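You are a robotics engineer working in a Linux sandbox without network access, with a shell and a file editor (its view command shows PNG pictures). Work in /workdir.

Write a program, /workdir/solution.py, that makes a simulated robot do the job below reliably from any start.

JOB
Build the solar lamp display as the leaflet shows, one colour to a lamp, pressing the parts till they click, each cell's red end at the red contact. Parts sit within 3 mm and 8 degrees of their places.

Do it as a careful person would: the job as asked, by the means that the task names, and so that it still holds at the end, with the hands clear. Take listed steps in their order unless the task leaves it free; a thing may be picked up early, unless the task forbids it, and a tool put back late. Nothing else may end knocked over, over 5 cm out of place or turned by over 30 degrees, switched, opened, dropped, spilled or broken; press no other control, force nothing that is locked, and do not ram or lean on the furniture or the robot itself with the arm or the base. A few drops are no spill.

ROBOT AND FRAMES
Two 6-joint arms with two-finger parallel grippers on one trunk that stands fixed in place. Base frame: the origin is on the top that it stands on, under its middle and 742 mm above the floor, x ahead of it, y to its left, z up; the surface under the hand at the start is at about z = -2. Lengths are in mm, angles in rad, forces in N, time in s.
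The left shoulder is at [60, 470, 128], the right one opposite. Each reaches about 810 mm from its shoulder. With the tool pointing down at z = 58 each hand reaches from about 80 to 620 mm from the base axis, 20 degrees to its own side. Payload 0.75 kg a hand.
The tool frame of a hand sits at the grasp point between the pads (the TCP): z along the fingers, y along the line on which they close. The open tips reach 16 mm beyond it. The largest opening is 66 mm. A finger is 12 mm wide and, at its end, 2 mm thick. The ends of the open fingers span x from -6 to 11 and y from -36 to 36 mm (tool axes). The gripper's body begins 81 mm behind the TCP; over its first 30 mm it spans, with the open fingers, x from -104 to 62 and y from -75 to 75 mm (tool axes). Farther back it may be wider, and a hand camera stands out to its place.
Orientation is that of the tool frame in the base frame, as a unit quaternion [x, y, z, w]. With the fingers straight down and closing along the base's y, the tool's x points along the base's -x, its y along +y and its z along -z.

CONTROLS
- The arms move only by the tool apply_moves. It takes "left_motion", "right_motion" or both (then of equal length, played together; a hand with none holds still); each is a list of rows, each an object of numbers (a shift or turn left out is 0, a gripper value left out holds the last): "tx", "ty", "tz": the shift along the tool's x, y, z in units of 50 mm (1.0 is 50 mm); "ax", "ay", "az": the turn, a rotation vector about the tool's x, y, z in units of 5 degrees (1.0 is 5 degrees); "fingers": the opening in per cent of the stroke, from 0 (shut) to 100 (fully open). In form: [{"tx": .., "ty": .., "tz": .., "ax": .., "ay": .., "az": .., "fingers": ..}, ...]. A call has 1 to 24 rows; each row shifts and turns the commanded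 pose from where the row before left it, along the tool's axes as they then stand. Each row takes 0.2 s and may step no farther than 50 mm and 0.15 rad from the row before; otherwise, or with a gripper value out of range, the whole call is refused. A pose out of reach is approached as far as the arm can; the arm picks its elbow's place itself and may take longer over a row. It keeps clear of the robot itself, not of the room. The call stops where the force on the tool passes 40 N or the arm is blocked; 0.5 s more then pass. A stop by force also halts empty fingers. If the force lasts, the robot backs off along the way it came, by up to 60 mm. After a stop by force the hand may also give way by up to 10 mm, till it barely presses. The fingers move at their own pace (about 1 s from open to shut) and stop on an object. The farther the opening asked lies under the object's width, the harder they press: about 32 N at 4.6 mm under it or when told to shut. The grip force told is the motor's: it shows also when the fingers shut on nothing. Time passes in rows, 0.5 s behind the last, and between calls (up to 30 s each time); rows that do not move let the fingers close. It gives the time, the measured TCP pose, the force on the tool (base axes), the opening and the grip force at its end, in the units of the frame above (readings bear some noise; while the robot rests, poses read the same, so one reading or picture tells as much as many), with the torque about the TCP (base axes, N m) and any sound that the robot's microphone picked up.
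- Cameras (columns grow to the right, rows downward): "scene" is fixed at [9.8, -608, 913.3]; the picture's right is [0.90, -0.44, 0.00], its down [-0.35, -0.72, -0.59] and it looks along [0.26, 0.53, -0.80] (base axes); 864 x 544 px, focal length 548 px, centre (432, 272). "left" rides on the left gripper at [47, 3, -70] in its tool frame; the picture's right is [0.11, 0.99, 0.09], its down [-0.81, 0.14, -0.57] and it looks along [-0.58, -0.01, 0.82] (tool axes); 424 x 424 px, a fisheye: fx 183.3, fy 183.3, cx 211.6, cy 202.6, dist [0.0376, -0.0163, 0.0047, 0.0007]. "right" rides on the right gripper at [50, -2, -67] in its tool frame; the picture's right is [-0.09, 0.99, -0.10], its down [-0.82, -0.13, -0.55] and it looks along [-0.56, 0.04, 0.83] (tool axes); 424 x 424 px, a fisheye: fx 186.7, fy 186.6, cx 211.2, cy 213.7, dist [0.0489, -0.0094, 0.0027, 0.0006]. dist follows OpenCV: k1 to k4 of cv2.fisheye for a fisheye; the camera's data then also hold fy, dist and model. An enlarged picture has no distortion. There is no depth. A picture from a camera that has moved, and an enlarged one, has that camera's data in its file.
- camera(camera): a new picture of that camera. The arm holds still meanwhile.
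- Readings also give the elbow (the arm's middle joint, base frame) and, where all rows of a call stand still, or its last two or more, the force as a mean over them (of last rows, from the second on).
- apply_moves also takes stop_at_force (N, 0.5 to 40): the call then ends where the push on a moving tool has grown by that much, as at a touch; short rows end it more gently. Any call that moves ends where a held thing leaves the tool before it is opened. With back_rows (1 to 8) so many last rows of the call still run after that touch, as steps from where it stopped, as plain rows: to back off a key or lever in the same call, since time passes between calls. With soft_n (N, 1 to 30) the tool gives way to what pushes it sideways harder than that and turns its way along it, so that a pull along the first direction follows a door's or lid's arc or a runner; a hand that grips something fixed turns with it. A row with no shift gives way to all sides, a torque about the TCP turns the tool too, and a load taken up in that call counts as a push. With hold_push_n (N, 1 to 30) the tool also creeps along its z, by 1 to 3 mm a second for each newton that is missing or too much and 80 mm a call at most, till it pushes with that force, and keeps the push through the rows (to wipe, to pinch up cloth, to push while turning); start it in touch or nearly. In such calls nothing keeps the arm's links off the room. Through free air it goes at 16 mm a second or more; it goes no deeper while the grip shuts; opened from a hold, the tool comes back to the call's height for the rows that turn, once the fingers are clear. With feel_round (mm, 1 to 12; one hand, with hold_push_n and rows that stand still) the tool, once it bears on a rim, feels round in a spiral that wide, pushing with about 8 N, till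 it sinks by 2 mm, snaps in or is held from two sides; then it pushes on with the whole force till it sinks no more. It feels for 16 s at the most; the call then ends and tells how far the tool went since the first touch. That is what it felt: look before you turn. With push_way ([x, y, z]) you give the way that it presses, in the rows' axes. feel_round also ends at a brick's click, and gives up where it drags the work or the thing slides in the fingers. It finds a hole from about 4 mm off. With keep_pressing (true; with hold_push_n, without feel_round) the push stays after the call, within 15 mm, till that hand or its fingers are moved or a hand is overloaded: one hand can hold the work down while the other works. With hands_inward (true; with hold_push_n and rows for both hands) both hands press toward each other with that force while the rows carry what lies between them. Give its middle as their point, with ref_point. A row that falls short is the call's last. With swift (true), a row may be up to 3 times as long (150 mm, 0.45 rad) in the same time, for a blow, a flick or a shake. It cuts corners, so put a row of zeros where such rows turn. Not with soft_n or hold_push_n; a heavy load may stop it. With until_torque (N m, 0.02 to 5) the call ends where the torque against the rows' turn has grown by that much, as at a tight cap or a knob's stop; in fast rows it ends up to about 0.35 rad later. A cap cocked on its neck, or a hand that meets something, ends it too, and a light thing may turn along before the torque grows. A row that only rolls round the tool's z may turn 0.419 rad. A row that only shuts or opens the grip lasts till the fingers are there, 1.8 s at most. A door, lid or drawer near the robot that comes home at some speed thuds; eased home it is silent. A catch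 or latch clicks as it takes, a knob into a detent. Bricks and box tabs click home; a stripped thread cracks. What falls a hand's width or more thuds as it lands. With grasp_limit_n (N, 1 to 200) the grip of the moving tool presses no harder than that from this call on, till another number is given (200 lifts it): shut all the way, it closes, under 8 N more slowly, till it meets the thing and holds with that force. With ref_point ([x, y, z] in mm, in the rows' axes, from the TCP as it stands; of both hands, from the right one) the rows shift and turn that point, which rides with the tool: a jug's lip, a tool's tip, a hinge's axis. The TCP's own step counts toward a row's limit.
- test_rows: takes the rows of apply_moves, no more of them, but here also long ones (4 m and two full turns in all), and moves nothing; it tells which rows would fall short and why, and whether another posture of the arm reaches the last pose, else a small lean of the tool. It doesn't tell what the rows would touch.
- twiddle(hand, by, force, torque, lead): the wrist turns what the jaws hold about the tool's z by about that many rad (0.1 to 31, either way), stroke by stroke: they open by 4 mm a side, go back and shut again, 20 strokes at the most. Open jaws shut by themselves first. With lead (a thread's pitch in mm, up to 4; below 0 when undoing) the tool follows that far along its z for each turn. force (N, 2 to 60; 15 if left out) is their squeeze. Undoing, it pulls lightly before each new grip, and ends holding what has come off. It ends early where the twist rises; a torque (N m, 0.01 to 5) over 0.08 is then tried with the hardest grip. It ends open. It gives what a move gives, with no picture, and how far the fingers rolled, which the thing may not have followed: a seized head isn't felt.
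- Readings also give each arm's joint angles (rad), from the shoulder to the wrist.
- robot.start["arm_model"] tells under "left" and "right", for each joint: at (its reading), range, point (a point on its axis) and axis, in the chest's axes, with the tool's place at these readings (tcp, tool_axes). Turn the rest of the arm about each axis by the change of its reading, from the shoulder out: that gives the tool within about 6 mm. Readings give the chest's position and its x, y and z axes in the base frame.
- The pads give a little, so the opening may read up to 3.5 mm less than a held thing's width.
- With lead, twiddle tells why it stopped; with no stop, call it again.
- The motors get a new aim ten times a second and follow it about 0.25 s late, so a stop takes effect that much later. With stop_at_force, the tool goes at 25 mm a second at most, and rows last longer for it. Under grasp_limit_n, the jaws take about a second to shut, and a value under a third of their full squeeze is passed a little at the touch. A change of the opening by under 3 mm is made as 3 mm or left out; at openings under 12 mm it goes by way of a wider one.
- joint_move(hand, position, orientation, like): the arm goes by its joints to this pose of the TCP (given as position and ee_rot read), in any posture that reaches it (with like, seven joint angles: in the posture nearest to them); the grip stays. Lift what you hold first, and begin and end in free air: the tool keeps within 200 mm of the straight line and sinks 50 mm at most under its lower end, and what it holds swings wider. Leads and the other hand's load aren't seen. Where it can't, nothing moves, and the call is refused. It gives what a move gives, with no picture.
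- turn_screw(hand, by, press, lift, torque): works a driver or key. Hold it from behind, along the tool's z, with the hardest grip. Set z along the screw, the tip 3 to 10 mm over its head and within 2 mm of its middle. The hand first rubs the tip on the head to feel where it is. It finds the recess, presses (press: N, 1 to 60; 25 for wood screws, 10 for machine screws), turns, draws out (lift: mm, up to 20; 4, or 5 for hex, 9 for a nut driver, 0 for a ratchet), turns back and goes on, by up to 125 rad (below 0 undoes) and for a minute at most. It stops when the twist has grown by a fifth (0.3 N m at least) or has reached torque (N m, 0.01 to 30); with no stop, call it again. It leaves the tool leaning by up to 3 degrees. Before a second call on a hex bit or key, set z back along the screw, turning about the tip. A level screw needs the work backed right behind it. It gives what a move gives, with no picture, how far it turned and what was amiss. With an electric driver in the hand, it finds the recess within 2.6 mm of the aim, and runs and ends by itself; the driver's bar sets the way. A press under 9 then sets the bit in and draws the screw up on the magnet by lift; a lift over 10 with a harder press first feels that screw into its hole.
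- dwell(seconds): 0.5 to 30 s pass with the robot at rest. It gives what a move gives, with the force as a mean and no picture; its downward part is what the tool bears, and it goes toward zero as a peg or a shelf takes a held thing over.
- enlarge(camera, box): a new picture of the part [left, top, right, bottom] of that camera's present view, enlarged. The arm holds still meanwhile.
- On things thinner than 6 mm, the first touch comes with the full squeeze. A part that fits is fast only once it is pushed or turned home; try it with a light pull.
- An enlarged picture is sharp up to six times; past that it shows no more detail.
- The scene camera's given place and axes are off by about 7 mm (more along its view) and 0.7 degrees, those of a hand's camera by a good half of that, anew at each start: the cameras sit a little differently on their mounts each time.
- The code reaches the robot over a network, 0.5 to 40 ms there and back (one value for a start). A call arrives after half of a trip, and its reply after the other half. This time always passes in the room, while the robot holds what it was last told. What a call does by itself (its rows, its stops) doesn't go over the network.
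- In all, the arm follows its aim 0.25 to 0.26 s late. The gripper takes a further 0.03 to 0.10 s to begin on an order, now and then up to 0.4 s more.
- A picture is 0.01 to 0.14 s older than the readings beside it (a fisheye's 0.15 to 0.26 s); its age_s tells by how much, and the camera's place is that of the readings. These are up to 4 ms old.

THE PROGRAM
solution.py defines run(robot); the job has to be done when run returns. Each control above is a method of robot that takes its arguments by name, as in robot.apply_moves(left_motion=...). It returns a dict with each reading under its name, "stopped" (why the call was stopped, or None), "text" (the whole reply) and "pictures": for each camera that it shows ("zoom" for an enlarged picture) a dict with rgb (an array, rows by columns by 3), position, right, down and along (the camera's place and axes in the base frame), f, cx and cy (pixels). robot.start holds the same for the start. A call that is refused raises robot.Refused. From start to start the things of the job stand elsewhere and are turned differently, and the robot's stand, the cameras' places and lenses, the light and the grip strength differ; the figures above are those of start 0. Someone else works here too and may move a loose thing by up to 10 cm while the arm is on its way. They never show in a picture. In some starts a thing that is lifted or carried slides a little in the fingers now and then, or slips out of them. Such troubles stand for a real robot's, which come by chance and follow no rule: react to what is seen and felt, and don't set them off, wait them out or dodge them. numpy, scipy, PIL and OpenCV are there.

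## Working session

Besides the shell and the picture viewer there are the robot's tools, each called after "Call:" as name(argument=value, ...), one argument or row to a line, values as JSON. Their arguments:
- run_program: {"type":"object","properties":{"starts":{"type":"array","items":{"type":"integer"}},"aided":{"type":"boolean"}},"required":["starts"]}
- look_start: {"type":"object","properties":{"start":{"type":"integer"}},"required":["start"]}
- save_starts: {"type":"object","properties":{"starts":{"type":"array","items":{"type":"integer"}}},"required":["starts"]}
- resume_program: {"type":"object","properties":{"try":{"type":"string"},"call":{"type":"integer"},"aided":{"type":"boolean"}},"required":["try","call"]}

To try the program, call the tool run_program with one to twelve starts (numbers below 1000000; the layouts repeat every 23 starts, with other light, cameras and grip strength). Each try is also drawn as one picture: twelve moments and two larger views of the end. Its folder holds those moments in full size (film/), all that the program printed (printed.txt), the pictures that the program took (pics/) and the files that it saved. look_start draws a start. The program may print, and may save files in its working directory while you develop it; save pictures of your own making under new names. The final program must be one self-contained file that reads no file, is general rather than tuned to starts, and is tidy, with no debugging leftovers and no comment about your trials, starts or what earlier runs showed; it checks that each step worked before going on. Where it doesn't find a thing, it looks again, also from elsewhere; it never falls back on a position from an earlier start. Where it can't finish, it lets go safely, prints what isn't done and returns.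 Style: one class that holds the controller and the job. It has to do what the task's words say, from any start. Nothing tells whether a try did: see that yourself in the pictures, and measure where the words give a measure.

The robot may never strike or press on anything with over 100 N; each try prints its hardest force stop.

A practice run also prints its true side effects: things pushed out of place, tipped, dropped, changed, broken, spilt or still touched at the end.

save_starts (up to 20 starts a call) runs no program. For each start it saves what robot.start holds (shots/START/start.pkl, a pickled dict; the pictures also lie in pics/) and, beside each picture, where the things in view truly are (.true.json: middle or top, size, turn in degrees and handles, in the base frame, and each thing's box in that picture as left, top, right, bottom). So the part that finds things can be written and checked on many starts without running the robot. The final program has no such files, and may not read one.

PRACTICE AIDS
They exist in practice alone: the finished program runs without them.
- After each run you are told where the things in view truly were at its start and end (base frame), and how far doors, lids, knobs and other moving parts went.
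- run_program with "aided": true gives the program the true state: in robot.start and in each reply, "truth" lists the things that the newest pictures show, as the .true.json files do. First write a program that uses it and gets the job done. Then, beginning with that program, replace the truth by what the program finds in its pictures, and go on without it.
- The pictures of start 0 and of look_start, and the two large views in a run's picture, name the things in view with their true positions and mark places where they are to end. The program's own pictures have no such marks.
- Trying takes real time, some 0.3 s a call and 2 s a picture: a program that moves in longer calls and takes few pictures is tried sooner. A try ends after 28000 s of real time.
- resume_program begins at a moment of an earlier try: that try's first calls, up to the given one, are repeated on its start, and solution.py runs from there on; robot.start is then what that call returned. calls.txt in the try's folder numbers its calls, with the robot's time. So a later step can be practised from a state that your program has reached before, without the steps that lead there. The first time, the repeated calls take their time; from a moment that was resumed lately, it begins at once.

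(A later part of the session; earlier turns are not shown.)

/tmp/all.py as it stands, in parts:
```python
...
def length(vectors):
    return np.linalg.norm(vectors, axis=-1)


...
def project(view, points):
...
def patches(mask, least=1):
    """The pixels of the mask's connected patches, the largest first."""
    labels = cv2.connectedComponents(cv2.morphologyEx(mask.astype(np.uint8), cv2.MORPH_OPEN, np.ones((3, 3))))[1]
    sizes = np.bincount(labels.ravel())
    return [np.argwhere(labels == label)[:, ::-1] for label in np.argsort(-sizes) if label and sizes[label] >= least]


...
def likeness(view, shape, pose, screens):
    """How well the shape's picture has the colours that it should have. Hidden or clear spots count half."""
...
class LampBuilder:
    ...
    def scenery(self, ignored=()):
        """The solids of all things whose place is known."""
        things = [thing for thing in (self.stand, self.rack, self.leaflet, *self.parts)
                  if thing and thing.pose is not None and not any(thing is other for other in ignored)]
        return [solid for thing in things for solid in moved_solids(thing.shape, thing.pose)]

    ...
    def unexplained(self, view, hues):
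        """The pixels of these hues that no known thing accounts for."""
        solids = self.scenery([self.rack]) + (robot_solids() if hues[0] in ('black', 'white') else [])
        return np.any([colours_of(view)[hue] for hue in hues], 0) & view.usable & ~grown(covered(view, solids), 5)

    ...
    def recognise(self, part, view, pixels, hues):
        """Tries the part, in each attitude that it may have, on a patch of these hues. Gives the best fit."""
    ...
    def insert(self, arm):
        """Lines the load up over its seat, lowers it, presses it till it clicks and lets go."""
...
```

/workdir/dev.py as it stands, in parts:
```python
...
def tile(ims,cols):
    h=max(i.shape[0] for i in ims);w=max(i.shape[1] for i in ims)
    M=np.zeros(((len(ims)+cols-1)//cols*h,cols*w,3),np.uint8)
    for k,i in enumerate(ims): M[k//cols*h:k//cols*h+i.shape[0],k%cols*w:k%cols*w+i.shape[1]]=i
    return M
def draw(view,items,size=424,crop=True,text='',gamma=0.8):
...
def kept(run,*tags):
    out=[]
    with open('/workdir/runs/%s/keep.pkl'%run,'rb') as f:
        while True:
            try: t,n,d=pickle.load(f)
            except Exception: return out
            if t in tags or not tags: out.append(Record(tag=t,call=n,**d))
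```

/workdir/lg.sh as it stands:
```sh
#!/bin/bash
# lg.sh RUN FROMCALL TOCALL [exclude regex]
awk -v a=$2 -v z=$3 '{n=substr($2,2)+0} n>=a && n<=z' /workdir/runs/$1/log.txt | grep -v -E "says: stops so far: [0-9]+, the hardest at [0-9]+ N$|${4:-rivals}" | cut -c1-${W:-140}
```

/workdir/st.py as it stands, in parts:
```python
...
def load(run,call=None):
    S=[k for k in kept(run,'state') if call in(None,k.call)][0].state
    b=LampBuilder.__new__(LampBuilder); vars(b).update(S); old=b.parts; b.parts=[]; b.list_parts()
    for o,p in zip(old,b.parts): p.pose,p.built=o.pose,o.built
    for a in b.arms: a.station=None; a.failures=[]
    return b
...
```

```bash
cd /workdir && export OPENBLAS_NUM_THREADS=1; ls runs | tail -14; W=200 ./lg.sh 025_start8 470 512; cat vw.py; ls runs/025_start8 runs/025_start8/film
```

```text
022_start5
023_start0
024_start0
024_start1
024_start4
024_start5
024_start6
024_start7
025_start10
025_start11
025_start26
025_start7
025_start8
025_start9
 729.1 #475   after 0.76 0.61 [0.2 0.  0.1] [-0.9  0.3 -0.3]
 729.1 #475   TRUE white tube [0.6 0.9 0.8] 94 0
 729.1 #475 STATE white tube
 729.1 #475 black tube cost 0.0 left lean -45 open 39 
 745.1 #481   see 0.82 0.71 [464.2 371.1  50.8] [-3.1  0.6  0.1] [ 0.3  0.8 -0. ]
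 749.1 #485   see 0.83 0.74 [464.4 371.4  50.9] [0.1 0.2 0.2] [-0.1  0.  -0. ]
 751.8 #486    MOVED price sign [420.0, 333.0, 46.0] [402.0, 313.0, 24.0] 63
 751.8 #486    MOVED black tube [466.0, 362.0, 51.0] [459.0, 352.0, 37.0] 56
 751.8 #486   down [2.9 2.5 5.2]
 753.1 #487    MOVED price sign [402.0, 313.0, 24.0] [420.0, 283.0, 1.0] 90
 753.1 #487    MOVED black tube [459.0, 352.0, 37.0] [528.0, 329.0, 2.0] 90
 755.0 #488    MOVED black tube [528.0, 329.0, 2.0] [613.0, 280.0, 1.0] 90
 755.0 #488 TROUBLE the fingers did not get round the black tube
 755.0 #488 black tube cost 0.0 left lean -45 open 39 
 767.5 #493   see 0.2 0.01 [466.5 369.   51.3] [-0.7 -0.7  0.5] [1.5 3.2 0. ]
 768.6 #494 TROUBLE the black tube is not where it was
 773.9 #498 rack [0.6 0.1 0.1 0.1 0.1 0.4 0.4 0.1 0.1 0.2 0.1 0.6] [372.4 379.    5.6] [372.5 378.9 -10.1] [ -0.1  -0.1 -13.3]
 778.5 #506 black tube cost 5.5 left lean -85 open 31 
 793.4 #511   see 0.71 0.68 [613.8 290.8   2.5] [ 0.7  1.6 -0.3] [ 0.6 -0.2 -0.5]
# vw.py run tag[,tag] first last [cols size] : kept views with their fits
from dev import *
run,tags,a,z=sys.argv[1],sys.argv[2].split(','),int(sys.argv[3]),int(sys.argv[4]); cols=int(sys.argv[5]) if len(sys.argv)>5 else 3; size=int(sys.argv[6]) if len(sys.argv)>6 else 424
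K=kept(run); S=[k for k in K if k.tag=='state'][0].state; P={p.name:moved(part_shape(p.kind,p.colour),np.eye(4),S['scale']) for p in S['parts']}
ims=[]
for k in K:
    if k.tag in tags and a<=k.call<=z:
        if k.tag=='local': it=[(k.shape,k.pose),(P[k.part],k.held)]
        elif k.tag=='whole': it=[(S['stand'].shape,k.pose)]
        elif hasattr(k,'part'): it=[(P[k.part],k.pose)]
        else: it=[]
        ims.append(draw(k.view,[] if os.environ.get('RAW') else it,size,False,'%s %d %s'%(k.tag,k.call,getattr(k,'part',''))))
cv2.imwrite('v/vw.png',tile(ims,cols)); print(len(ims))
runs/025_start8:
calls.txt
film
film.png
keep.pkl
log.txt
pics
printed.txt
solution.py

runs/025_start8/film:
00_0s.png
01_42s.png
02_97s.png
03_156s.png
04_228s.png
05_355s.png
06_492s.png
07_755s.png
08_881s.png
09_1030s.png
10_1267s.png
11_1464s.png
```

```bash
cd /workdir && export OPENBLAS_NUM_THREADS=1; W=200 ./lg.sh 025_start8 0 330 "rivals|says" | head -60; cat near.py st.py sm.py
```

```text
   9.4 #4 mount right 0.89 [-5.4  1.8  5.4] [-0.2  0.  -0.1]
  11.9 #9 stand 0.6 [279.7 111.   -5.7] -8.4 [0.7 0.1]
  69.7 #35 adjust 8 [264.5 144.4 -10.8] -12.1 379.5 13 [ 0.  0. -0.  0.  0.  0.] [ 0.  -0.5  0.4  2.4 -1.4  4. ]
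  84.0 #40 mount left 0.86 [ 4.1 -0.4 -0.7] [-0.2  0.2 -0. ]
  86.5 #45 stand 0.77 [253.5 123.6  -5.4] -13.9 [ 0.6 -0.1]
 133.0 #68 adjust 16 [270.2 141.7  -9.4] -12.7 378.6 27 [ 0.1 -0.   0.1  2.7  0.7  0.3] [-0.6 -0.6  0.5  2.4 -1.3  4. ]
 137.9 #71 leaflet 0.74 [623.8 146.8 -20.2] [ 0.3  0.4 -7.3]
 137.9 #72 plan [ 50.5 174.5 155. ] [ 53.  177.5  73.5] [ 53. 165.  58.]
 143.1 #76 rack [0.6 0.3 0.1 0.2 0.1 0.3 0.4 0.1 0.1 0.2 0.1 0.4] [400.7 412.3   5.6] [403.5 415.   -9.4] [-0.1 -0.2 -5.4]
 421.3 #243 STATE surveyed
 421.3 #243 orange spike cost 0.2 left lean -65 open 33 
 434.9 #249   see 0.9 0.86 [475.5 605.5   0.3] [1.9 3.8 1.2] [-0.1 -0.4 -0.1]
 441.7 #255   see 0.89 0.85 [475.3 605.6   0.6] [-0.1  0.1  0.3] [0.  0.  0.1]
 443.4 #256   down [-0.4 -0.4  0.1]
 444.6 #257   gap 15.3 16.8 33.2 [-0.1 -1.2 -0.8]
 455.7 #262   held 0.78 [-0.6  0.1  2.9] [-0.1 -2.9  0.1]
 455.7 #264   seat 0.78 0.91 48 [ 0.1  1.7 -0.6] [-0.3  0.2  0.1] [-0.4 -0.3  0.4]
 461.1 #269   held 0.78 [0. 0. 0.] [ 0. -0. -0.]
 461.1 #271   seat 0.71 0.9 44 [ 0.3  1.6 -0.7] [-0.2  0.   0.2] [-0.4 -0.2  0.5]
 461.1 #271   hover [-0.2  0.2  7.6]
 463.0 #272   press 0 False [0.1, -0.9, 2.8] [-0.3 -0.3 -0.2]
 466.1 #273   press 0 False [0.2, -0.7, 5.6] [ 0.8 -0.1  1.5]
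 467.1 #274   press 6 False [-2.8, 7.7, 8.7] [ 0.8 -0.1  1.4]
 468.0 #275   press 12 False [-2.1, 6.3, 15.4] [ 0.7 -0.2  1.1]
 468.9 #276   press 18 True [-0.3, 3.9, 20.9] [ 0.4  0.  -0.2]
 475.4 #283   after 0.85 0.47 [0.4 0.3 0.4] [ 0.1 -0.1  0.1]
 475.4 #283   TRUE orange spike [0.7 0.2 0.6] -87 0
 475.4 #283 STATE orange spike
 475.4 #283 white spike cost 7.0 left lean -85 open 33 RELAY [158.2   0.   -4.2]
 485.7 #288   see 0.85 0.83 [299.6 475.5   4.1] [1.3 2.8 1.3] [-0.1 -0.2  0.2]
 489.5 #292   see 0.83 0.81 [299.6 475.3   4.3] [-0.  -0.3  0.1] [ 0.   0.  -0.1]
 491.4 #293   down [-0.9  0.2  0.2]
 492.3 #294   gap 15.3 16.8 33.2 [-0.4  1.5 -0.4]
 502.9 #299   held 0.86 [ 0.  -0.1 -0. ] [ 0.1 -0.1 -0. ]
 512.3 #306 white spike cost 0.0 left lean -55 open 33 
 516.3 #310   see 0.88 0.88 [199.2  -2.1   2.5] [-0.5 -1.  -1.5] [ 0.  -0.1 -0.7]
 521.9 #315   see 0.86 0.86 [199.2  -2.4   2.3] [-0.  -0.4 -0.1] [-0.   0.1  0.1]
 523.5 #316   down [ 0.1 -1.6  0.3]
 524.7 #317    MOVED white spike [195.0, -6.0, 0.0] [195.0, -8.0, 0.0] 83
 524.7 #317   gap 15.3 16.8 33.3 [-0.7 -1.  -0.8]
 533.0 #321   held 0.7 [ 0.  -0.3 -0.1] [ 0.2  0.3 -0.3]
 533.0 #323   seat 0.73 0.9 48 [ 0.8  1.5 -1.5] [-0.  -0.1  0.2] [-1.3 -0.4  1.2]
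 538.4 #328   held 0.71 [-0.  0. -0.] [0. 0. 0.]
 538.4 #330   seat 0.73 0.9 44 [ 0.6  1.6 -1.5] [0.  0.  0.2] [-1.2 -0.4  1.1]
 538.4 #330   hover [0.1 0.2 7.7]
  File "solution.py", line 1820, in work
    self.build(part)
    ~~~~~~~~~~^^^^^^
  File "solution.py", line 1787, in build
    self.fetch(part)
    ~~~~~~~~~~^^^^^^
  File "solution.py", line 1763, in fetch
    raise LookupError('no hand can take the %s' % part.name)
LookupError: no hand can take the price sign

# near.py RUN first last part-name : nearest hand balls to a loose part
from st import *
run,a,z,name=sys.argv[1],int(sys.argv[2]),int(sys.argv[3]),sys.argv[4]
K=kept(run,'drive','state'); b=load(run,[k.call for k in K if k.tag=='state' and k.call<=a][-1]); p=[p for p in b.parts if p.name==name][0]
H=hull_of(corners_of(p.shape),p.pose,p.kind!='sign')
for k in K:
    if k.tag=='drive' and a<=k.call<=z:
        arm=b.arms[k.name=='right']; T=link_frames(arm.shoulder,k.q+arm.offsets)[5]; gap=k.r[k.name+'_finger_gap']; B=hand_balls(gap)
        d=distance_to(H,carry(T,B[:,:3]))-B[:,3]; i=d.argmin(); P=carry(inverse(T)@p.pose,p.shape.points); 
        print(k.call,'gap',gap,'d',d[i].round(1),B[i,:4],'nearest pt',P[length(P-B[i,:3]).argmin()].round(),'corners',*(carry(inverse(T)@p.pose,np.array([(-30,0,90),(30,0,90),(-30,0,52),(30,0,52)])*b.scale).round() if p.kind=='sign' else ()))
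from dev import *
import traceback
def load(run,call=None):
    S=[k for k in kept(run,'state') if call in(None,k.call)][0].state
    b=LampBuilder.__new__(LampBuilder); vars(b).update(S); old=b.parts; b.parts=[]; b.list_parts()
    for o,p in zip(old,b.parts): p.pose,p.built=o.pose,o.built
    for a in b.arms: a.station=None; a.failures=[]
    return b
def describe(pl): return 'inf' if pl.cost==np.inf else '%.1f %s lean %d open %d %s'%(pl.cost,pl.arm.name,round(np.arctan2(pl.grip[2,0],-pl.grip[2,2])/DEG),pl.opening,'' if pl.spot is None else 'RELAY %s tilt %d'%(pl.spot[:3,3],np.arccos(pl.spot[2,2].clip(-1,1))/DEG))
if __name__=='__main__':
  for run in sys.argv[1:]:
    b=load(run)
    for p in b.parts:
        if p.pose is not None: t=time.time(); pl=b.choose(p,p.pose); print(p.name,describe(pl),'%.1fs'%(time.time()-t))
        p.built=True; p.pose=b.stand.pose@p.seat
# sm.py runprefix : one-screen summary per run
import sys,glob,re
def count(k,m=2):
    N[k]=N.get(k,0)+1; return N[k]<=m
for d in sorted(glob.glob('/workdir/runs/%s*'%sys.argv[1])):
    L=open(d+'/log.txt').read().split('\n'); print('==',d.split('/')[-1],L[-2]); out=[]; last=''; N={}
    for l in L:
        w=l.split()
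        if len(w)<3: continue
        if 'surveyed' in l: out.append('surveyed %s %s\n'%(w[0],w[1]))
        elif ' cost ' in l and count(w[2]+w[3],4): out.append('%s %s%s c%s %s%s'%(w[1],w[2][0],w[3],w[5],w[6][0]+w[8] if len(w)>8 else '',' RELAY' if 'RELAY' in l else ''))
        elif w[2]=='press': last='p%s%s'%(w[3],'' if w[4]=='True' else '!')
        elif w[2:4]==['push','home']: out.append(last+' PUSH')
        elif w[2]=='after': out.append(last+' a'+w[3]+';')
        elif w[2]=='TRUE':
            v=[float(x) for x in re.search(r'\[(.*)\]',l).group(1).split()]
            if max(map(abs,v))>1.9 or (w[4] in('head','cell','lid','sign') and min(abs(int(w[-2])),abs(180-abs(int(w[-2]))) if w[4] in('lid','sign') else 99)>3) or (int(w[-1])>3 and w[4]!='cell'): out.append('\n  '+l+'\n')
        elif w[2] in('TROUBLE','STOPPED','STOPPING','MOVED','follow','says:','WRONG') and count(re.sub(r'[-\d.]+','',' '.join(w[2:]))[:45]): out.append('\n  '+' '.join(w[1:])[:130]+'\n')
    print(re.sub(r'\n *\n','\n',' '.join(out)))
```

```bash
cd /workdir && export OPENBLAS_NUM_THREADS=1; python vw.py 025_start8 pick 475 495 3 500; python near.py 025_start8 478 488 'price sign'; python near.py 025_start8 478 488 'black tube'; sed -n 478,492p runs/025_start8/calls.txt | cut -c1-250
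```

```text
3
479 gap 39.0 d 14.5 [ 8.84 19.52 16.    0.  ] nearest pt [18. 10. 26.] corners
482 gap 39.0 d 5.9 [  8.84 -19.52  16.     0.  ] nearest pt [  9. -14.  16.] corners
483 gap 38.7 d 5.6 [  8.84 -19.37  16.     0.  ] nearest pt [  9. -14.  16.] corners
486 gap 39.0 d 7.8 [ 8.84 19.52 16.    0.  ] nearest pt [10. 12. 15.] corners
487 gap 39.0 d 6.8 [-1.47 19.52 16.    0.  ] nearest pt [-1. 13. 15.] corners
488 gap 39.0 d 5.2 [-1.47 19.52 16.    0.  ] nearest pt [ 2. 14. 18.] corners
478 741.7 s apply_moves
479 744.0 s apply_moves
480 745.1 s dwell
481 745.1 s enlarge
482 746.5 s apply_moves
483 748.1 s apply_moves
484 749.1 s dwell
485 749.1 s enlarge
486 751.8 s apply_moves
487 753.1 s apply_moves
488 755.0 s apply_moves
489 755.9 s apply_moves
490 761.4 s apply_moves
491 766.5 s apply_moves
492 767.5 s dwellTraceback (most recent call last):
  File "/workdir/near.py", line 5, in <module>
    H=hull_of(corners_of(p.shape),p.pose,p.kind!='sign')
  File "/tmp/all.py", line 469, in hull_of
    return Record(frame=inverse(pose @ shift((low + high) / 2)), half=(high - low) / 2, rounded=rounded)
                                ~~~~~^~~~~~~~~~~~~~~~~~~~~~~~~
ValueError: matmul: Input operand 0 does not have enough dimensions (has 0, gufunc core with signature (n?,k),(k,m?)->(n?,m?) requires 1)
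```

View /workdir/v/vw.png

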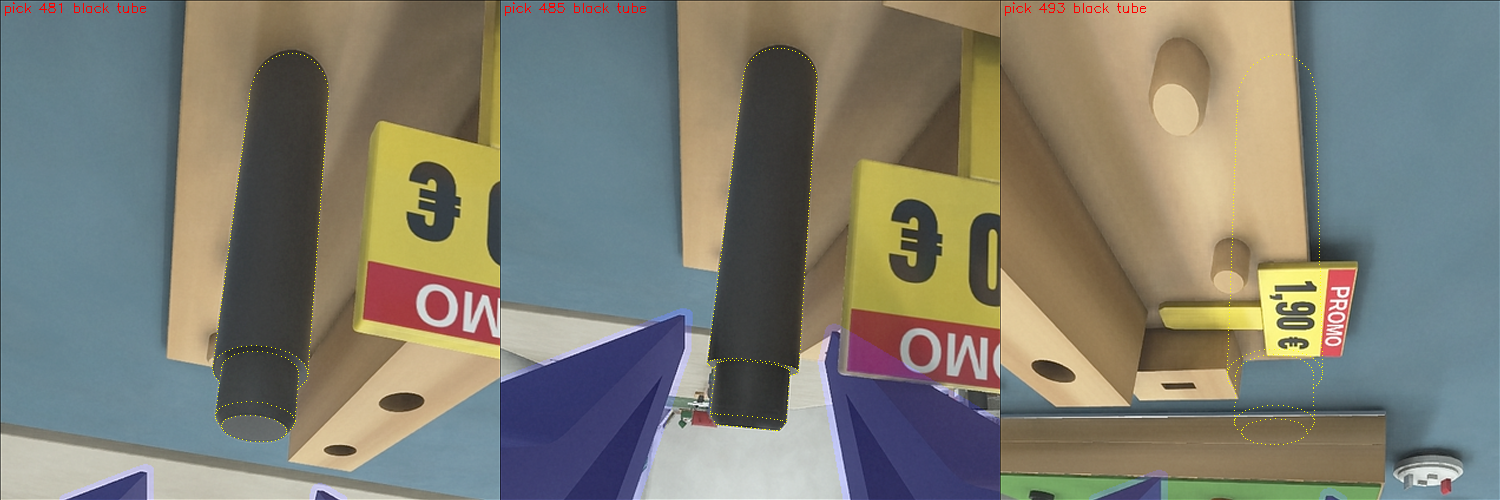

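```bash
cd /workdir && export OPENBLAS_NUM_THREADS=1; cat dev.py; cat > /tmp/m1.py <<'E'
import sys; sys.path.insert(0,'/workdir')
from st import *
import glob
for d in sorted(glob.glob('runs/02[45]_*')):
    run=d.split('/')[-1]
    S=kept(run,'state')[0].state
    print(run,[p.name for p in S['parts'] if p.pose is None], kept(run,'state')[0].call)
E
python /tmp/m1.py; grep -h "rivals" runs/025_start8/log.txt | grep "price" | cut -c1-200 | head -20
```

```text
import glob,pickle,json,time,sys,os
_src=''.join(open(_f).read() for _f in sorted(glob.glob('/workdir/src/*.py')))
open('/tmp/all.py','w').write(_src)
def LOG(*a): print(*a)
def KEEP(*a,**k): pass
exec(compile(_src,'/tmp/all.py','exec'))
np.set_printoptions(precision=2,suppress=True,linewidth=170)
def loadv(p):
    d=json.load(open(p+'.json')); d['rgb']=cv2.imread(p+'.png')[...,::-1].copy(); return view_of(d)
def tile(ims,cols):
    h=max(i.shape[0] for i in ims);w=max(i.shape[1] for i in ims)
    M=np.zeros(((len(ims)+cols-1)//cols*h,cols*w,3),np.uint8)
    for k,i in enumerate(ims): M[k//cols*h:k//cols*h+i.shape[0],k%cols*w:k%cols*w+i.shape[1]]=i
    return M
def draw(view,items,size=424,crop=True,text='',gamma=0.8):
    P=[project(view,edge_samples(s,p,view,(),900)[0]) for s,p in items]
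    H,W=view.rgb.shape[:2]; A=np.vstack(P) if P else np.zeros((0,2))
    if crop and len(A): lo,hi=A.min(0),A.max(0); c=(lo+hi)/2; r=(hi-lo).max()*0.58+5; w=h=size; k=size/(2*r)
    else: c=np.array([W,H])/2-.5; k=size/H; w,h=int(W*k),size
    M=np.array([[k,0,w/2-k*c[0]],[0,k,h/2-k*c[1]]])
    src=(255*(view.rgb[...,::-1]/255)**gamma); src[~view.usable,0]+=50
    im=cv2.warpAffine(src.clip(0,255).astype(np.uint8),M,(w,h),flags=cv2.INTER_CUBIC)
    for i,p in enumerate(P):
        for u in (p@M[:,:2].T+M[:,2]).round().astype(int):
            if 0<=u[0]<w and 0<=u[1]<h: im[u[1],u[0]]=[(0,255,255),(255,0,255),(0,255,0)][i%3]
    cv2.putText(im,text,(3,12),0,0.45,(0,0,255),1)
    return im
def rpose(r,h):
    M=shift(r[h+'_position']); M[:3,:3]=Rotation.from_quat(r[h+'_ee_rot']).as_matrix(); return M
def ortho(v,o,a,b,na,nb,step):
    A,B=np.meshgrid(np.arange(na)*step,np.arange(nb)*step); p=project(v,np.array(o)+A[...,None]*a+B[...,None]*b).astype(np.float32)
    im=cv2.remap((255*(v.rgb[...,::-1]/255)**.6).astype(np.uint8),p[...,0],p[...,1],cv2.INTER_LINEAR); k=int(100/step); im[::k,::3]=(0,255,255); im[::3,::k]=(0,255,255); return im
def kept(run,*tags):
    out=[]
    with open('/workdir/runs/%s/keep.pkl'%run,'rb') as f:
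        while True:
            try: t,n,d=pickle.load(f)
            except Exception: return out
            if t in tags or not tags: out.append(Record(tag=t,call=n,**d))
024_start0 [] 203
024_start1 [] 150
024_start4 [] 155
024_start5 [] 155
024_start6 [] 158
024_start7 [] 218
025_start10 [] 182
025_start11 [] 158
025_start26 [] 148
025_start7 [] 215
025_start8 ['price sign'] 243
025_start9 [] 142
 175.4 #108   rivals [('price sign', 0.37)] [417.6 340.3  46.2]
 183.3 #111   rivals [('price sign', 0.69)] [417.6 340.3  46.2]
 187.4 #114   rivals [('price sign', 0.95)] [417.6 340.3  46.2]
 319.8 #191   rivals [('price sign', 0.27)] [418.8 341.8  47.1]
 332.8 #196   rivals [('price sign', 0.57)] [418.8 341.8  47.1]
 337.3 #199   rivals [('price sign', 0.83)] [418.8 341.8  47.1]
 368.3 #216   rivals [('price sign', 0.21)] [392.4 328.3   0.1]
 778.5 #506   rivals [('price sign', 0.16)] [418.4 273.4  -0.2]
1445.3 #1016   rivals [('price sign', 0.36)] [417.5 290.    0.8]
1450.1 #1019   rivals [('price sign', 0.75)] [417.5 290.    0.8]
1458.7 #1023   rivals [('price sign', 1.06)] [417.5 290.    0.8]
```

```bash
cd /workdir && export OPENBLAS_NUM_THREADS=1; for r in runs/02[45]_*; do echo $r $(grep "rivals" $r/log.txt | grep "^.*rivals \[('price" | sed -E "s/.*price sign', ([0-9.]+).*/\1/" | tr '\n' ' '); done; python vw.py 025_start8 second 108 200 4 380; for r in 024_start0 025_start7 025_start10; do echo $r; grep rivals runs/$r/log.txt | awk '{n=substr($2,2)+0} n<220' | cut -c1-150 | tail -22; done
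```

```text
runs/024_start0 0.33 0.71 1.01 0.24 0.35 0.75
runs/024_start1 0.11 0.46
runs/024_start4 0.44 0.86
runs/024_start5 0.34 0.75 1.18
runs/024_start6 0.22 0.13 0.2 0.35 0.77
runs/024_start7 0.24 0.24 0.12 0.1 0.14 0.31 0.67 1.09
runs/025_start10 0.12 0.46
runs/025_start11 0.44 0.86
runs/025_start26 0.41 0.87
runs/025_start7 0.21 0.23 0.11 0.15 0.15 0.31 0.65 1.05
runs/025_start8 0.37 0.69 0.95 0.27 0.57 0.83 0.21 0.16 0.36 0.75 1.06
runs/025_start9 0.4 0.88
6
024_start0
 180.0 #105   rivals [('white tube', 0.81), ('white spike', 0.21), ('white lens', 0.07)] [455.3 270.8   9.7]
 186.2 #110   rivals [('orange tube', 0.73), ('orange spike', 0.24), ('orange lens', 0.05)] [373.6 199.5  10.2]
 186.2 #110   rivals [('black spike', 0.25), ('black tube', 0.08), ('black head', 0.03)] [401.4  94.1   9.2]
 193.4 #113   rivals [('black spike', 0.68), ('black tube', 0.17), ('black lens', 0.04)] [401.4  94.1   9.2]
 199.5 #116   rivals [('black spike', 1.1), ('black tube', 0.31), ('black lens', 0.06)] [401.4  94.1   9.2]
 206.1 #120   rivals [('price sign', 0.24)] [320.5 312.7  51. ]
 211.2 #128   rivals [('white lens', 0.58), ('black lens', 0.45), ('white lid', 0.28)] [383.8   0.3  28.6]
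 220.3 #131   rivals [('white lens', 0.66), ('black lens', 0.55), ('white lid', 0.45)] [383.8   0.3  28.6]
 228.8 #135   rivals [('white lens', 1.3), ('black lens', 0.62), ('white lid', 0.5)] [383.8   0.3  28.6]
 228.8 #135   rivals [('orange head', 0.67), ('orange lid', 0.21), ('orange tube', 0.12)] [ 123.2 -231.9   12.8]
 228.8 #135   rivals [('orange lid', 0.73), ('orange head', 0.1), ('orange tube', 0.07)] [144.  -47.   10.4]
 228.8 #135   rivals [('orange lens', 0.25), ('orange tube', 0.03), ('orange spike', 0.02)] [ 428.7 -112.7   28.8]
 228.8 #135   rivals [('orange lens', 0.52), ('white lid', 0.2), ('white head', 0.15)] [ 432.6 -115.1   27.4]
 249.7 #142   rivals [('white lid', 0.92), ('black lens', 0.26), ('white lens', 0.24)] [ 383.5 -220.2   10.3]
 256.0 #148   rivals [('black lens', 0.57), ('orange lens', 0.52), ('white lens', 0.44)] [ 534.3 -299.2   29.4]
 264.5 #151   rivals [('black lens', 1.17), ('white lens', 0.79), ('orange lens', 0.58)] [ 534.3 -299.2   29.4]
 264.5 #151   rivals [('black head', 0.65), ('black lens', 0.29), ('black lid', 0.25)] [ 496.2 -376.    12.8]
 274.1 #157   rivals [('white head', 0.47), ('orange lens', 0.41), ('black lens', 0.37)] [  30.7 -330.6   12.2]
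 280.7 #160   rivals [('white head', 1.07), ('white lens', 0.6), ('black lens', 0.49)] [  30.7 -330.6   12.2]
 280.7 #160   rivals [('black lid', 0.7), ('black lens', 0.13), ('black head', 0.08)] [ 287.  -466.2   10.7]
 354.7 #198   rivals [('price sign', 0.35)] [305.4 312.5  48.2]
 368.3 #203   rivals [('price sign', 0.75)] [305.4 312.5  48.2]
025_start7
 170.8 #105   rivals [('price sign', 0.21)] [320.  176.8  44.1]
 170.8 #105   rivals [('price sign', 0.23)] [318.9 176.6  43.8]
 170.8 #105   rivals [('white cell', 0.57)] [163.6 248.1  -0.4]
 170.8 #105   rivals [('black cell', 0.63)] [ 19.8 103.3   1.7]
 170.8 #105   rivals [('price sign', 0.11)] [337.6 177.3  44.8]
 177.9 #110   rivals [('black lid', 0.73), ('black head', 0.08), ('black lens', 0.07)] [ 183.4 -203.2    8.7]
 192.0 #118   rivals [('orange head', 0.62), ('orange lid', 0.16), ('orange tube', 0.09)] [ 501.5 -157.5    8.6]
 206.8 #131   rivals [('white head', 0.53), ('white lens', 0.33), ('white lid', 0.3)] [ 598.2 -322.6   10. ]
 206.8 #131   rivals [('orange lens', 0.5), ('black lens', 0.49), ('white lens', 0.37)] [ 475.4 -330.3   25.6]
 216.0 #134   rivals [('black lens', 1.09), ('white lens', 0.68), ('orange lens', 0.56)] [ 475.4 -330.3   25.9]
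 216.0 #134   rivals [('orange lens', 0.47), ('black lens', 0.41), ('white lens', 0.41)] [ 377.5 -308.9   25.1]
 221.5 #137   rivals [('white lens', 1.02), ('orange lens', 0.53), ('black lens', 0.48)] [ 377.5 -308.9   24.6]
 221.5 #137   rivals [('white lid', 0.86), ('black lens', 0.22), ('white lens', 0.22)] [ 366.  -229.     8.1]
 221.5 #137   rivals [('orange lens', 0.49), ('black lens', 0.36), ('white head', 0.18)] [ 323.7 -440.2   25.3]
 229.4 #140   rivals [('orange lens', 1.04), ('black lens', 0.43), ('white head', 0.18)] [ 323.7 -440.2   25.3]
 237.6 #145   rivals [('orange lid', 0.86), ('orange lens', 0.15), ('orange head', 0.13)] [ 133.7 -329.6    7.1]
 245.2 #150   rivals [('black head', 0.47), ('black lid', 0.16), ('black lens', 0.06)] [ 326.5 -540.9    9.1]
 295.5 #180   rivals [('price sign', 0.15)] [314.7 184.8  43.3]
 295.5 #180   rivals [('price sign', 0.15)] [314.8 184.8  43.2]
 353.2 #208   rivals [('price sign', 0.31)] [313.  176.6  43.9]
 361.4 #212   rivals [('price sign', 0.65)] [313.  176.6  43.9]
 366.1 #215   rivals [('price sign', 1.05)] [313.  176.6  43.9]
025_start10
 151.4 #95   rivals [('white tube', 0.82), ('white spike', 0.26), ('white lens', 0.11)] [564.  246.1   4.7]
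 151.4 #95   rivals [('white spike', 0.85), ('white tube', 0.24), ('white lens', 0.07)] [484.6 412.2   5.4]
 151.4 #95   rivals [('black tube', 0.52), ('black spike', 0.13), ('black lens', 0.06)] [425.2 385.2  47.4]
 151.4 #95   rivals [('black cell', 0.46)] [411.1 440.4   7.3]
 151.4 #95   rivals [('orange spike', 0.71), ('orange tube', 0.22), ('orange lens', 0.04)] [478.1 265.    4.6]
 158.7 #99   rivals [('white head', 0.52), ('orange lens', 0.4), ('black lens', 0.35)] [434.9 138.2   7.5]
 166.0 #102   rivals [('white head', 1.13), ('white lens', 0.57), ('orange lens', 0.41)] [434.9 138.2   7.5]
 171.7 #110   rivals [('orange lid', 0.56), ('orange head', 0.19), ('orange lens', 0.05)] [113.5  50.7   8.1]
 171.7 #110   rivals [('orange tube', 0.6), ('orange spike', 0.17), ('orange lens', 0.06)] [199.7 226.5   5.6]
 171.7 #110   rivals [('price sign', 0.12)] [397.4 337.2  43.1]
 179.4 #115   rivals [('black lid', 0.69), ('black head', 0.08), ('black lens', 0.06)] [ 275.6 -225.6    7.1]
 190.4 #125   rivals [('orange head', 0.54), ('orange lid', 0.19), ('orange tube', 0.1)] [486.4 -64.3   8.7]
 190.4 #125   rivals [('orange lens', 0.45), ('white lid', 0.13), ('white lens', 0.11)] [ 512.4 -180.9   21.6]
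 198.1 #128   rivals [('orange lens', 0.93), ('white lid', 0.32), ('white lens', 0.22)] [ 512.4 -180.9   21.6]
 198.1 #128   rivals [('black lens', 0.44), ('white lens', 0.26), ('white lid', 0.12)] [ 597.6 -229.9   22.8]
 213.2 #133   rivals [('black lens', 0.9), ('white lens', 0.7), ('white lid', 0.12)] [ 597.6 -229.9   22.8]
 218.2 #136   rivals [('black lens', 1.48), ('white lens', 1.02), ('white spike', 0.29)] [ 597.6 -229.9   22.8]
 224.5 #141   rivals [('black lens', 0.44), ('white lens', 0.44), ('white lid', 0.3)] [ 481.8 -403.    22.5]
 230.1 #144   rivals [('white lens', 1.02), ('black lens', 0.65), ('white lid', 0.45)] [ 482.1 -403.3   21.6]
 230.1 #144   rivals [('black head', 0.65), ('black lid', 0.23), ('black lens', 0.09)] [ 322.1 -414.     9.7]
 237.2 #148   rivals [('white lid', 0.9), ('white lens', 0.26), ('orange lens', 0.22)] [  97.1 -254.7    8.5]
 309.4 #182   rivals [('price sign', 0.46)] [381.4 333.6  43.2]
```

View /workdir/v/vw.png

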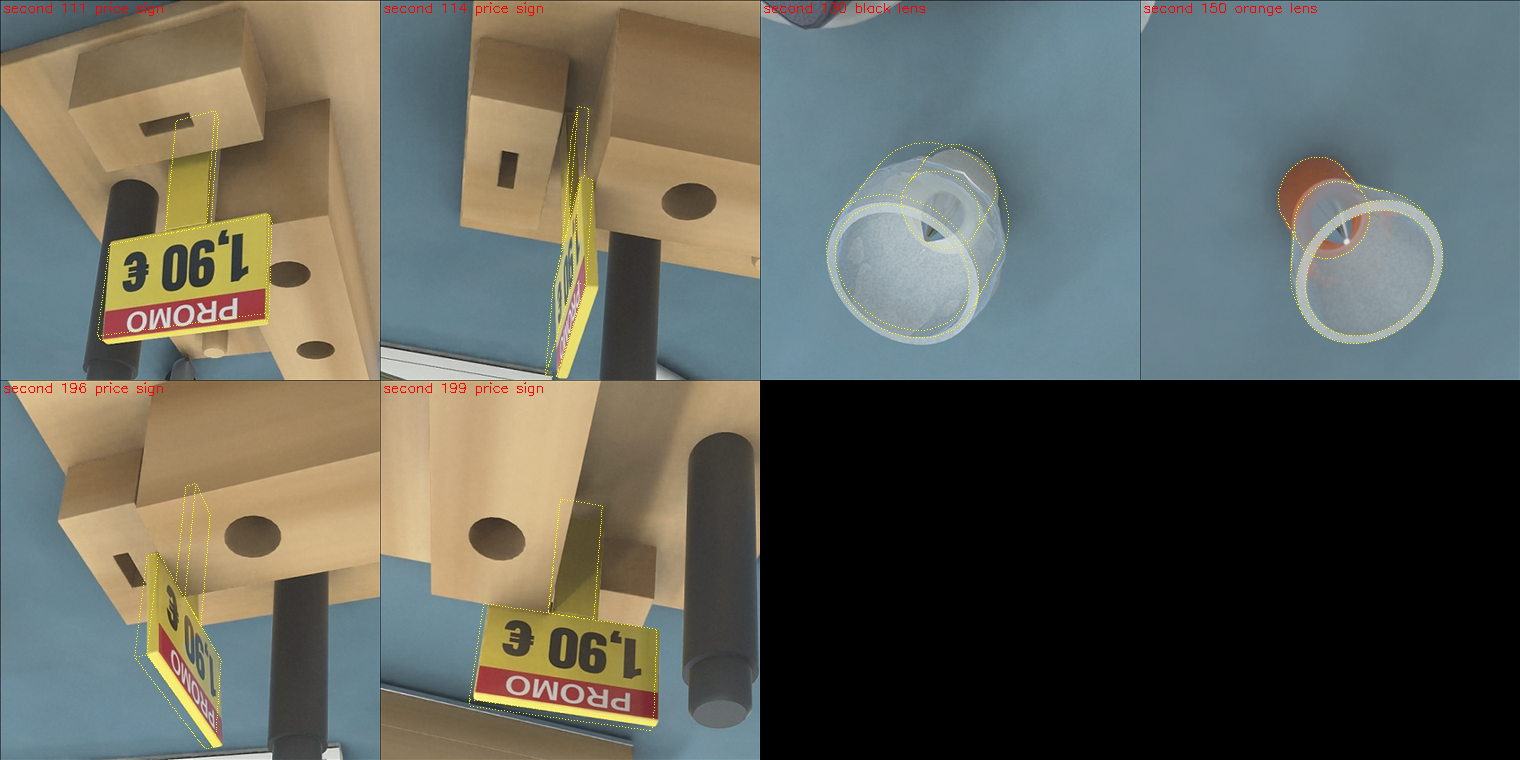

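```bash
cd /workdir && export OPENBLAS_NUM_THREADS=1; cat > /tmp/m2.py <<'E'
import sys; sys.path.insert(0,'/workdir')
from st import *
run='025_start8'
K=kept(run,'rack','tile','state'); S=[k for k in K if k.tag=='state'][0].state
R=[k for k in K if k.tag=='rack']
ims=[draw(k.view,[(S['rack'].shape,R[0].pose)],380,False,'%s %d'%(k.tag,k.call)) for k in K if k.tag!='state' and (k.call<125 or k.tag=='rack')]
cv2.imwrite('v/vw.png',tile(ims,4))
E
python /tmp/m2.py; sed -n 70,112p runs/025_start8/calls.txt | tr '\n' ';' | cut -c1-1500; W=160 ./lg.sh 025_start8 76 125 xxx
```

```text
70 137.9 s dwell;71 137.9 s enlarge;72 138.9 s enlarge;73 142.1 s apply_moves;74 143.1 s dwell;75 143.2 s camera;76 143.2 s enlarge;77 147.7 s apply_moves;78 148.7 s dwell;79 148.7 s enlarge;80 148.8 s enlarge;81 148.8 s enlarge;82 148.9 s enlarge;83 149.0 s enlarge;84 149.0 s enlarge;85 149.0 s enlarge;86 149.1 s enlarge;87 149.1 s enlarge;88 154.9 s apply_moves;89 156.0 s dwell;90 156.0 s enlarge;91 156.1 s enlarge;92 156.1 s enlarge;93 156.2 s enlarge;94 156.2 s enlarge;95 156.3 s enlarge;96 163.4 s apply_moves;97 164.4 s dwell;98 164.4 s enlarge;99 167.8 s apply_moves;100 168.8 s dwell;101 168.8 s enlarge;102 174.4 s apply_moves;103 175.4 s dwell;104 175.4 s enlarge;105 175.5 s enlarge;106 175.6 s enlarge;107 175.6 s enlarge;108 175.7 s enlarge;109 182.3 s apply_moves;110 183.3 s dwell;111 183.4 s enlarge;112 186.4 s apply_moves;
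 143.1 #76 rack [0.6 0.3 0.1 0.2 0.1 0.3 0.4 0.1 0.1 0.2 0.1 0.4] [400.7 412.3   5.6] [403.5 415.   -9.4] [-0.1 -0.2 -5.4]
 148.7 #87   rivals [('orange tube', 0.77), ('orange spike', 0.25), ('orange lens', 0.06)] [249.3 288.5   2.2]
 148.7 #87   rivals [('white spike', 0.92), ('white tube', 0.16), ('white lens', 0.05)] [298.4 472.9   3. ]
 148.7 #87   rivals [('orange spike', 0.79), ('orange tube', 0.23), ('orange lens', 0.06)] [473.6 601.7  -0.7]
 148.7 #87   rivals [('orange cell', 0.64)] [264.2 380.9  -2.6]
 148.7 #87   rivals [('white cell', 0.64)] [257.4 536.3  -4.4]
 148.7 #87   rivals [('black cell', 0.03)] [192.8 287.8   4.4]
 156.0 #95   rivals [('white tube', 0.92), ('white spike', 0.27), ('white lens', 0.07)] [633.4 423.    2.8]
 156.0 #95   rivals [('black spike', 0.65), ('black tube', 0.13), ('black lens', 0.02)] [521.9 538.9   2.3]
 156.0 #95   rivals [('black tube', 0.38), ('black spike', 0.12), ('black lid', 0.06)] [465.2 365.8  50.8]
 164.4 #98   rivals [('black tube', 0.74), ('black spike', 0.13), ('black lid', 0.09)] [465.2 365.8  50.8]
 168.8 #101   rivals [('black tube', 1.31), ('black spike', 0.15), ('black lid', 0.13)] [465.2 365.8  50.8]
 175.4 #108   rivals [('white head', 0.67), ('black lens', 0.28), ('white lid', 0.26)] [489.1  44.1   6.3]
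 175.4 #108   rivals [('black lens', 0.2), ('black spike', 0.08), ('black head', 0.05)] [480.9  64.6  23.3]
 175.4 #108   rivals [('price sign', 0.37)] [417.6 340.3  46.2]
 183.3 #111   rivals [('price sign', 0.69)] [417.6 340.3  46.2]
 187.4 #114   rivals [('price sign', 0.95)] [417.6 340.3  46.2]
 193.6 #119   rivals [('black cell', 0.65)] [186.9 276.1  -4.2]
```

View /workdir/v/vw.png

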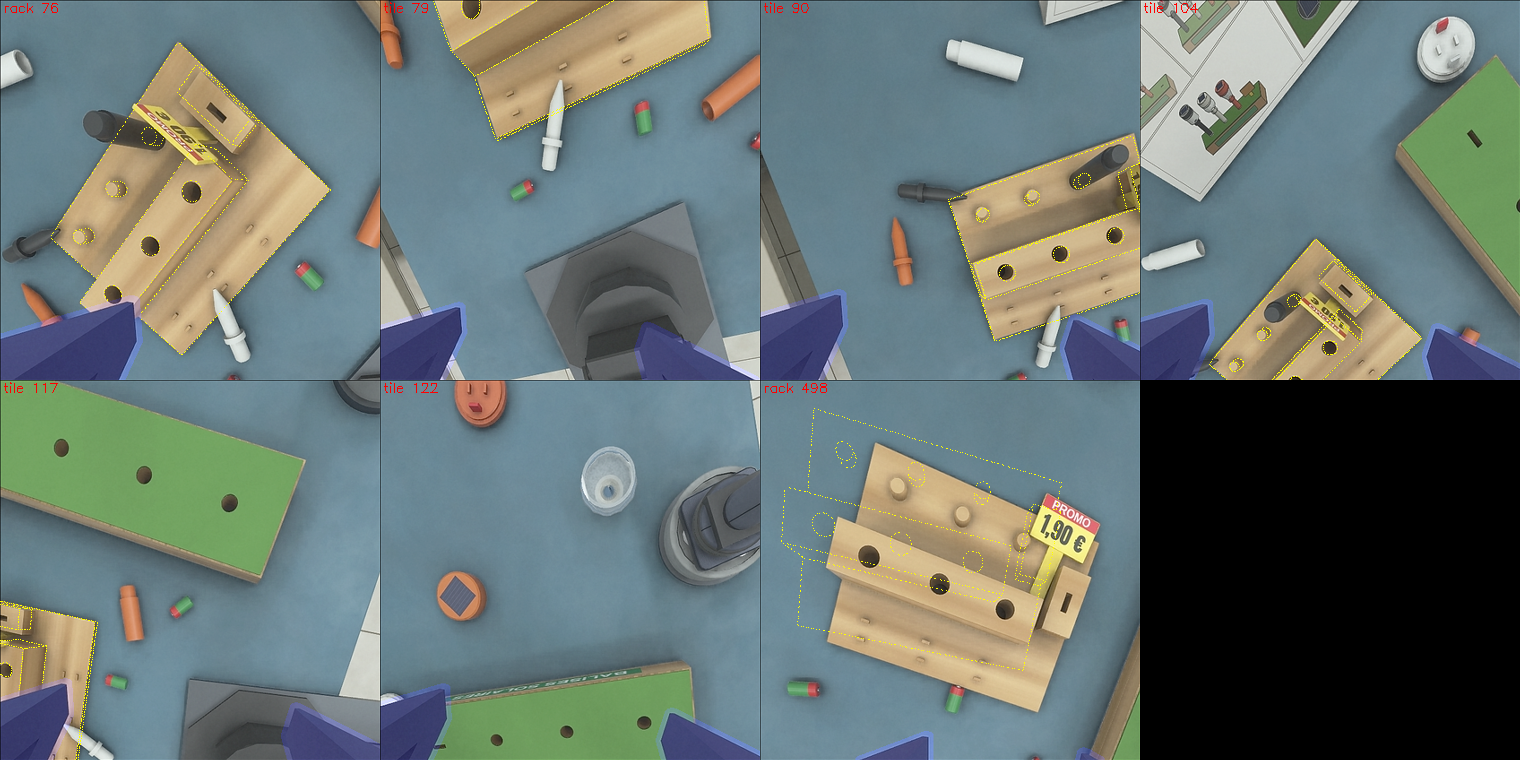

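```bash
cd /workdir && export OPENBLAS_NUM_THREADS=1; cat > /tmp/m3.py <<'E'
import sys; sys.path.insert(0,'/workdir')
from st import *
import glob
ims=[]
for run in ['024_start0','024_start1','024_start4','024_start5','024_start6','025_start7','025_start8','025_start9','025_start10','025_start11','025_start26']:
    b=load(run); p=b.parts[-1]; old=p.pose; p.pose=None; out=[]
    for k in kept(run,'seed'):
        if k.hues!=('yellow',): continue
        v=k.view; centre=project(v,k.place)
        near=[px for px in patches(b.unexplained(v,k.hues),300) if length(px-centre).min()<50]
        if not near: out.append('-'); continue
        px=min(near,key=lambda e: length(e.mean(0)-centre)); f=b.recognise(p,v,px,k.hues)
        out.append('%.2f/%.2f/%.2f'%(f.score,likeness(v,p.shape,f.pose,b.scenery([p])),f.merit))
        ims.append(draw(v,[(p.shape,f.pose)],250,False,'%s %d %.2f %.2f'%(run[4:],k.call,f.score,f.merit)))
    print(run,*out)
cv2.imwrite('v/vw.png',tile(ims,7))
E
time python /tmp/m3.py
```

```text
024_start0 0.75/0.44/0.33 0.53/0.49/0.24 0.66/0.53/0.35
024_start1 0.35/0.38/0.12 0.78/0.59/0.46
024_start4 0.78/0.56/0.44
024_start5 0.65/0.52/0.34
024_start6 0.52/0.45/0.22 0.37/0.38/0.13 0.44/0.50/0.20 0.66/0.54/0.35 0.45/0.50/0.20 0.66/0.54/0.35
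025_start7 0.47/0.46/0.21 0.49/0.47/0.23 0.34/0.33/0.11 0.36/0.45/0.15 0.37/0.44/0.15 0.73/0.42/0.31
025_start8 0.73/0.50/0.37 0.51/0.54/0.27 0.47/0.50/0.21 0.63/0.44/0.16 0.67/0.50/0.30
025_start9 0.75/0.53/0.40
025_start10 0.36/0.36/0.12 0.80/0.57/0.46
025_start11 0.73/0.60/0.44
025_start26 0.74/0.56/0.41 0.32/0.36/0.10
real	0m17.785s
user	0m16.428s
sys	0m1.142s
```

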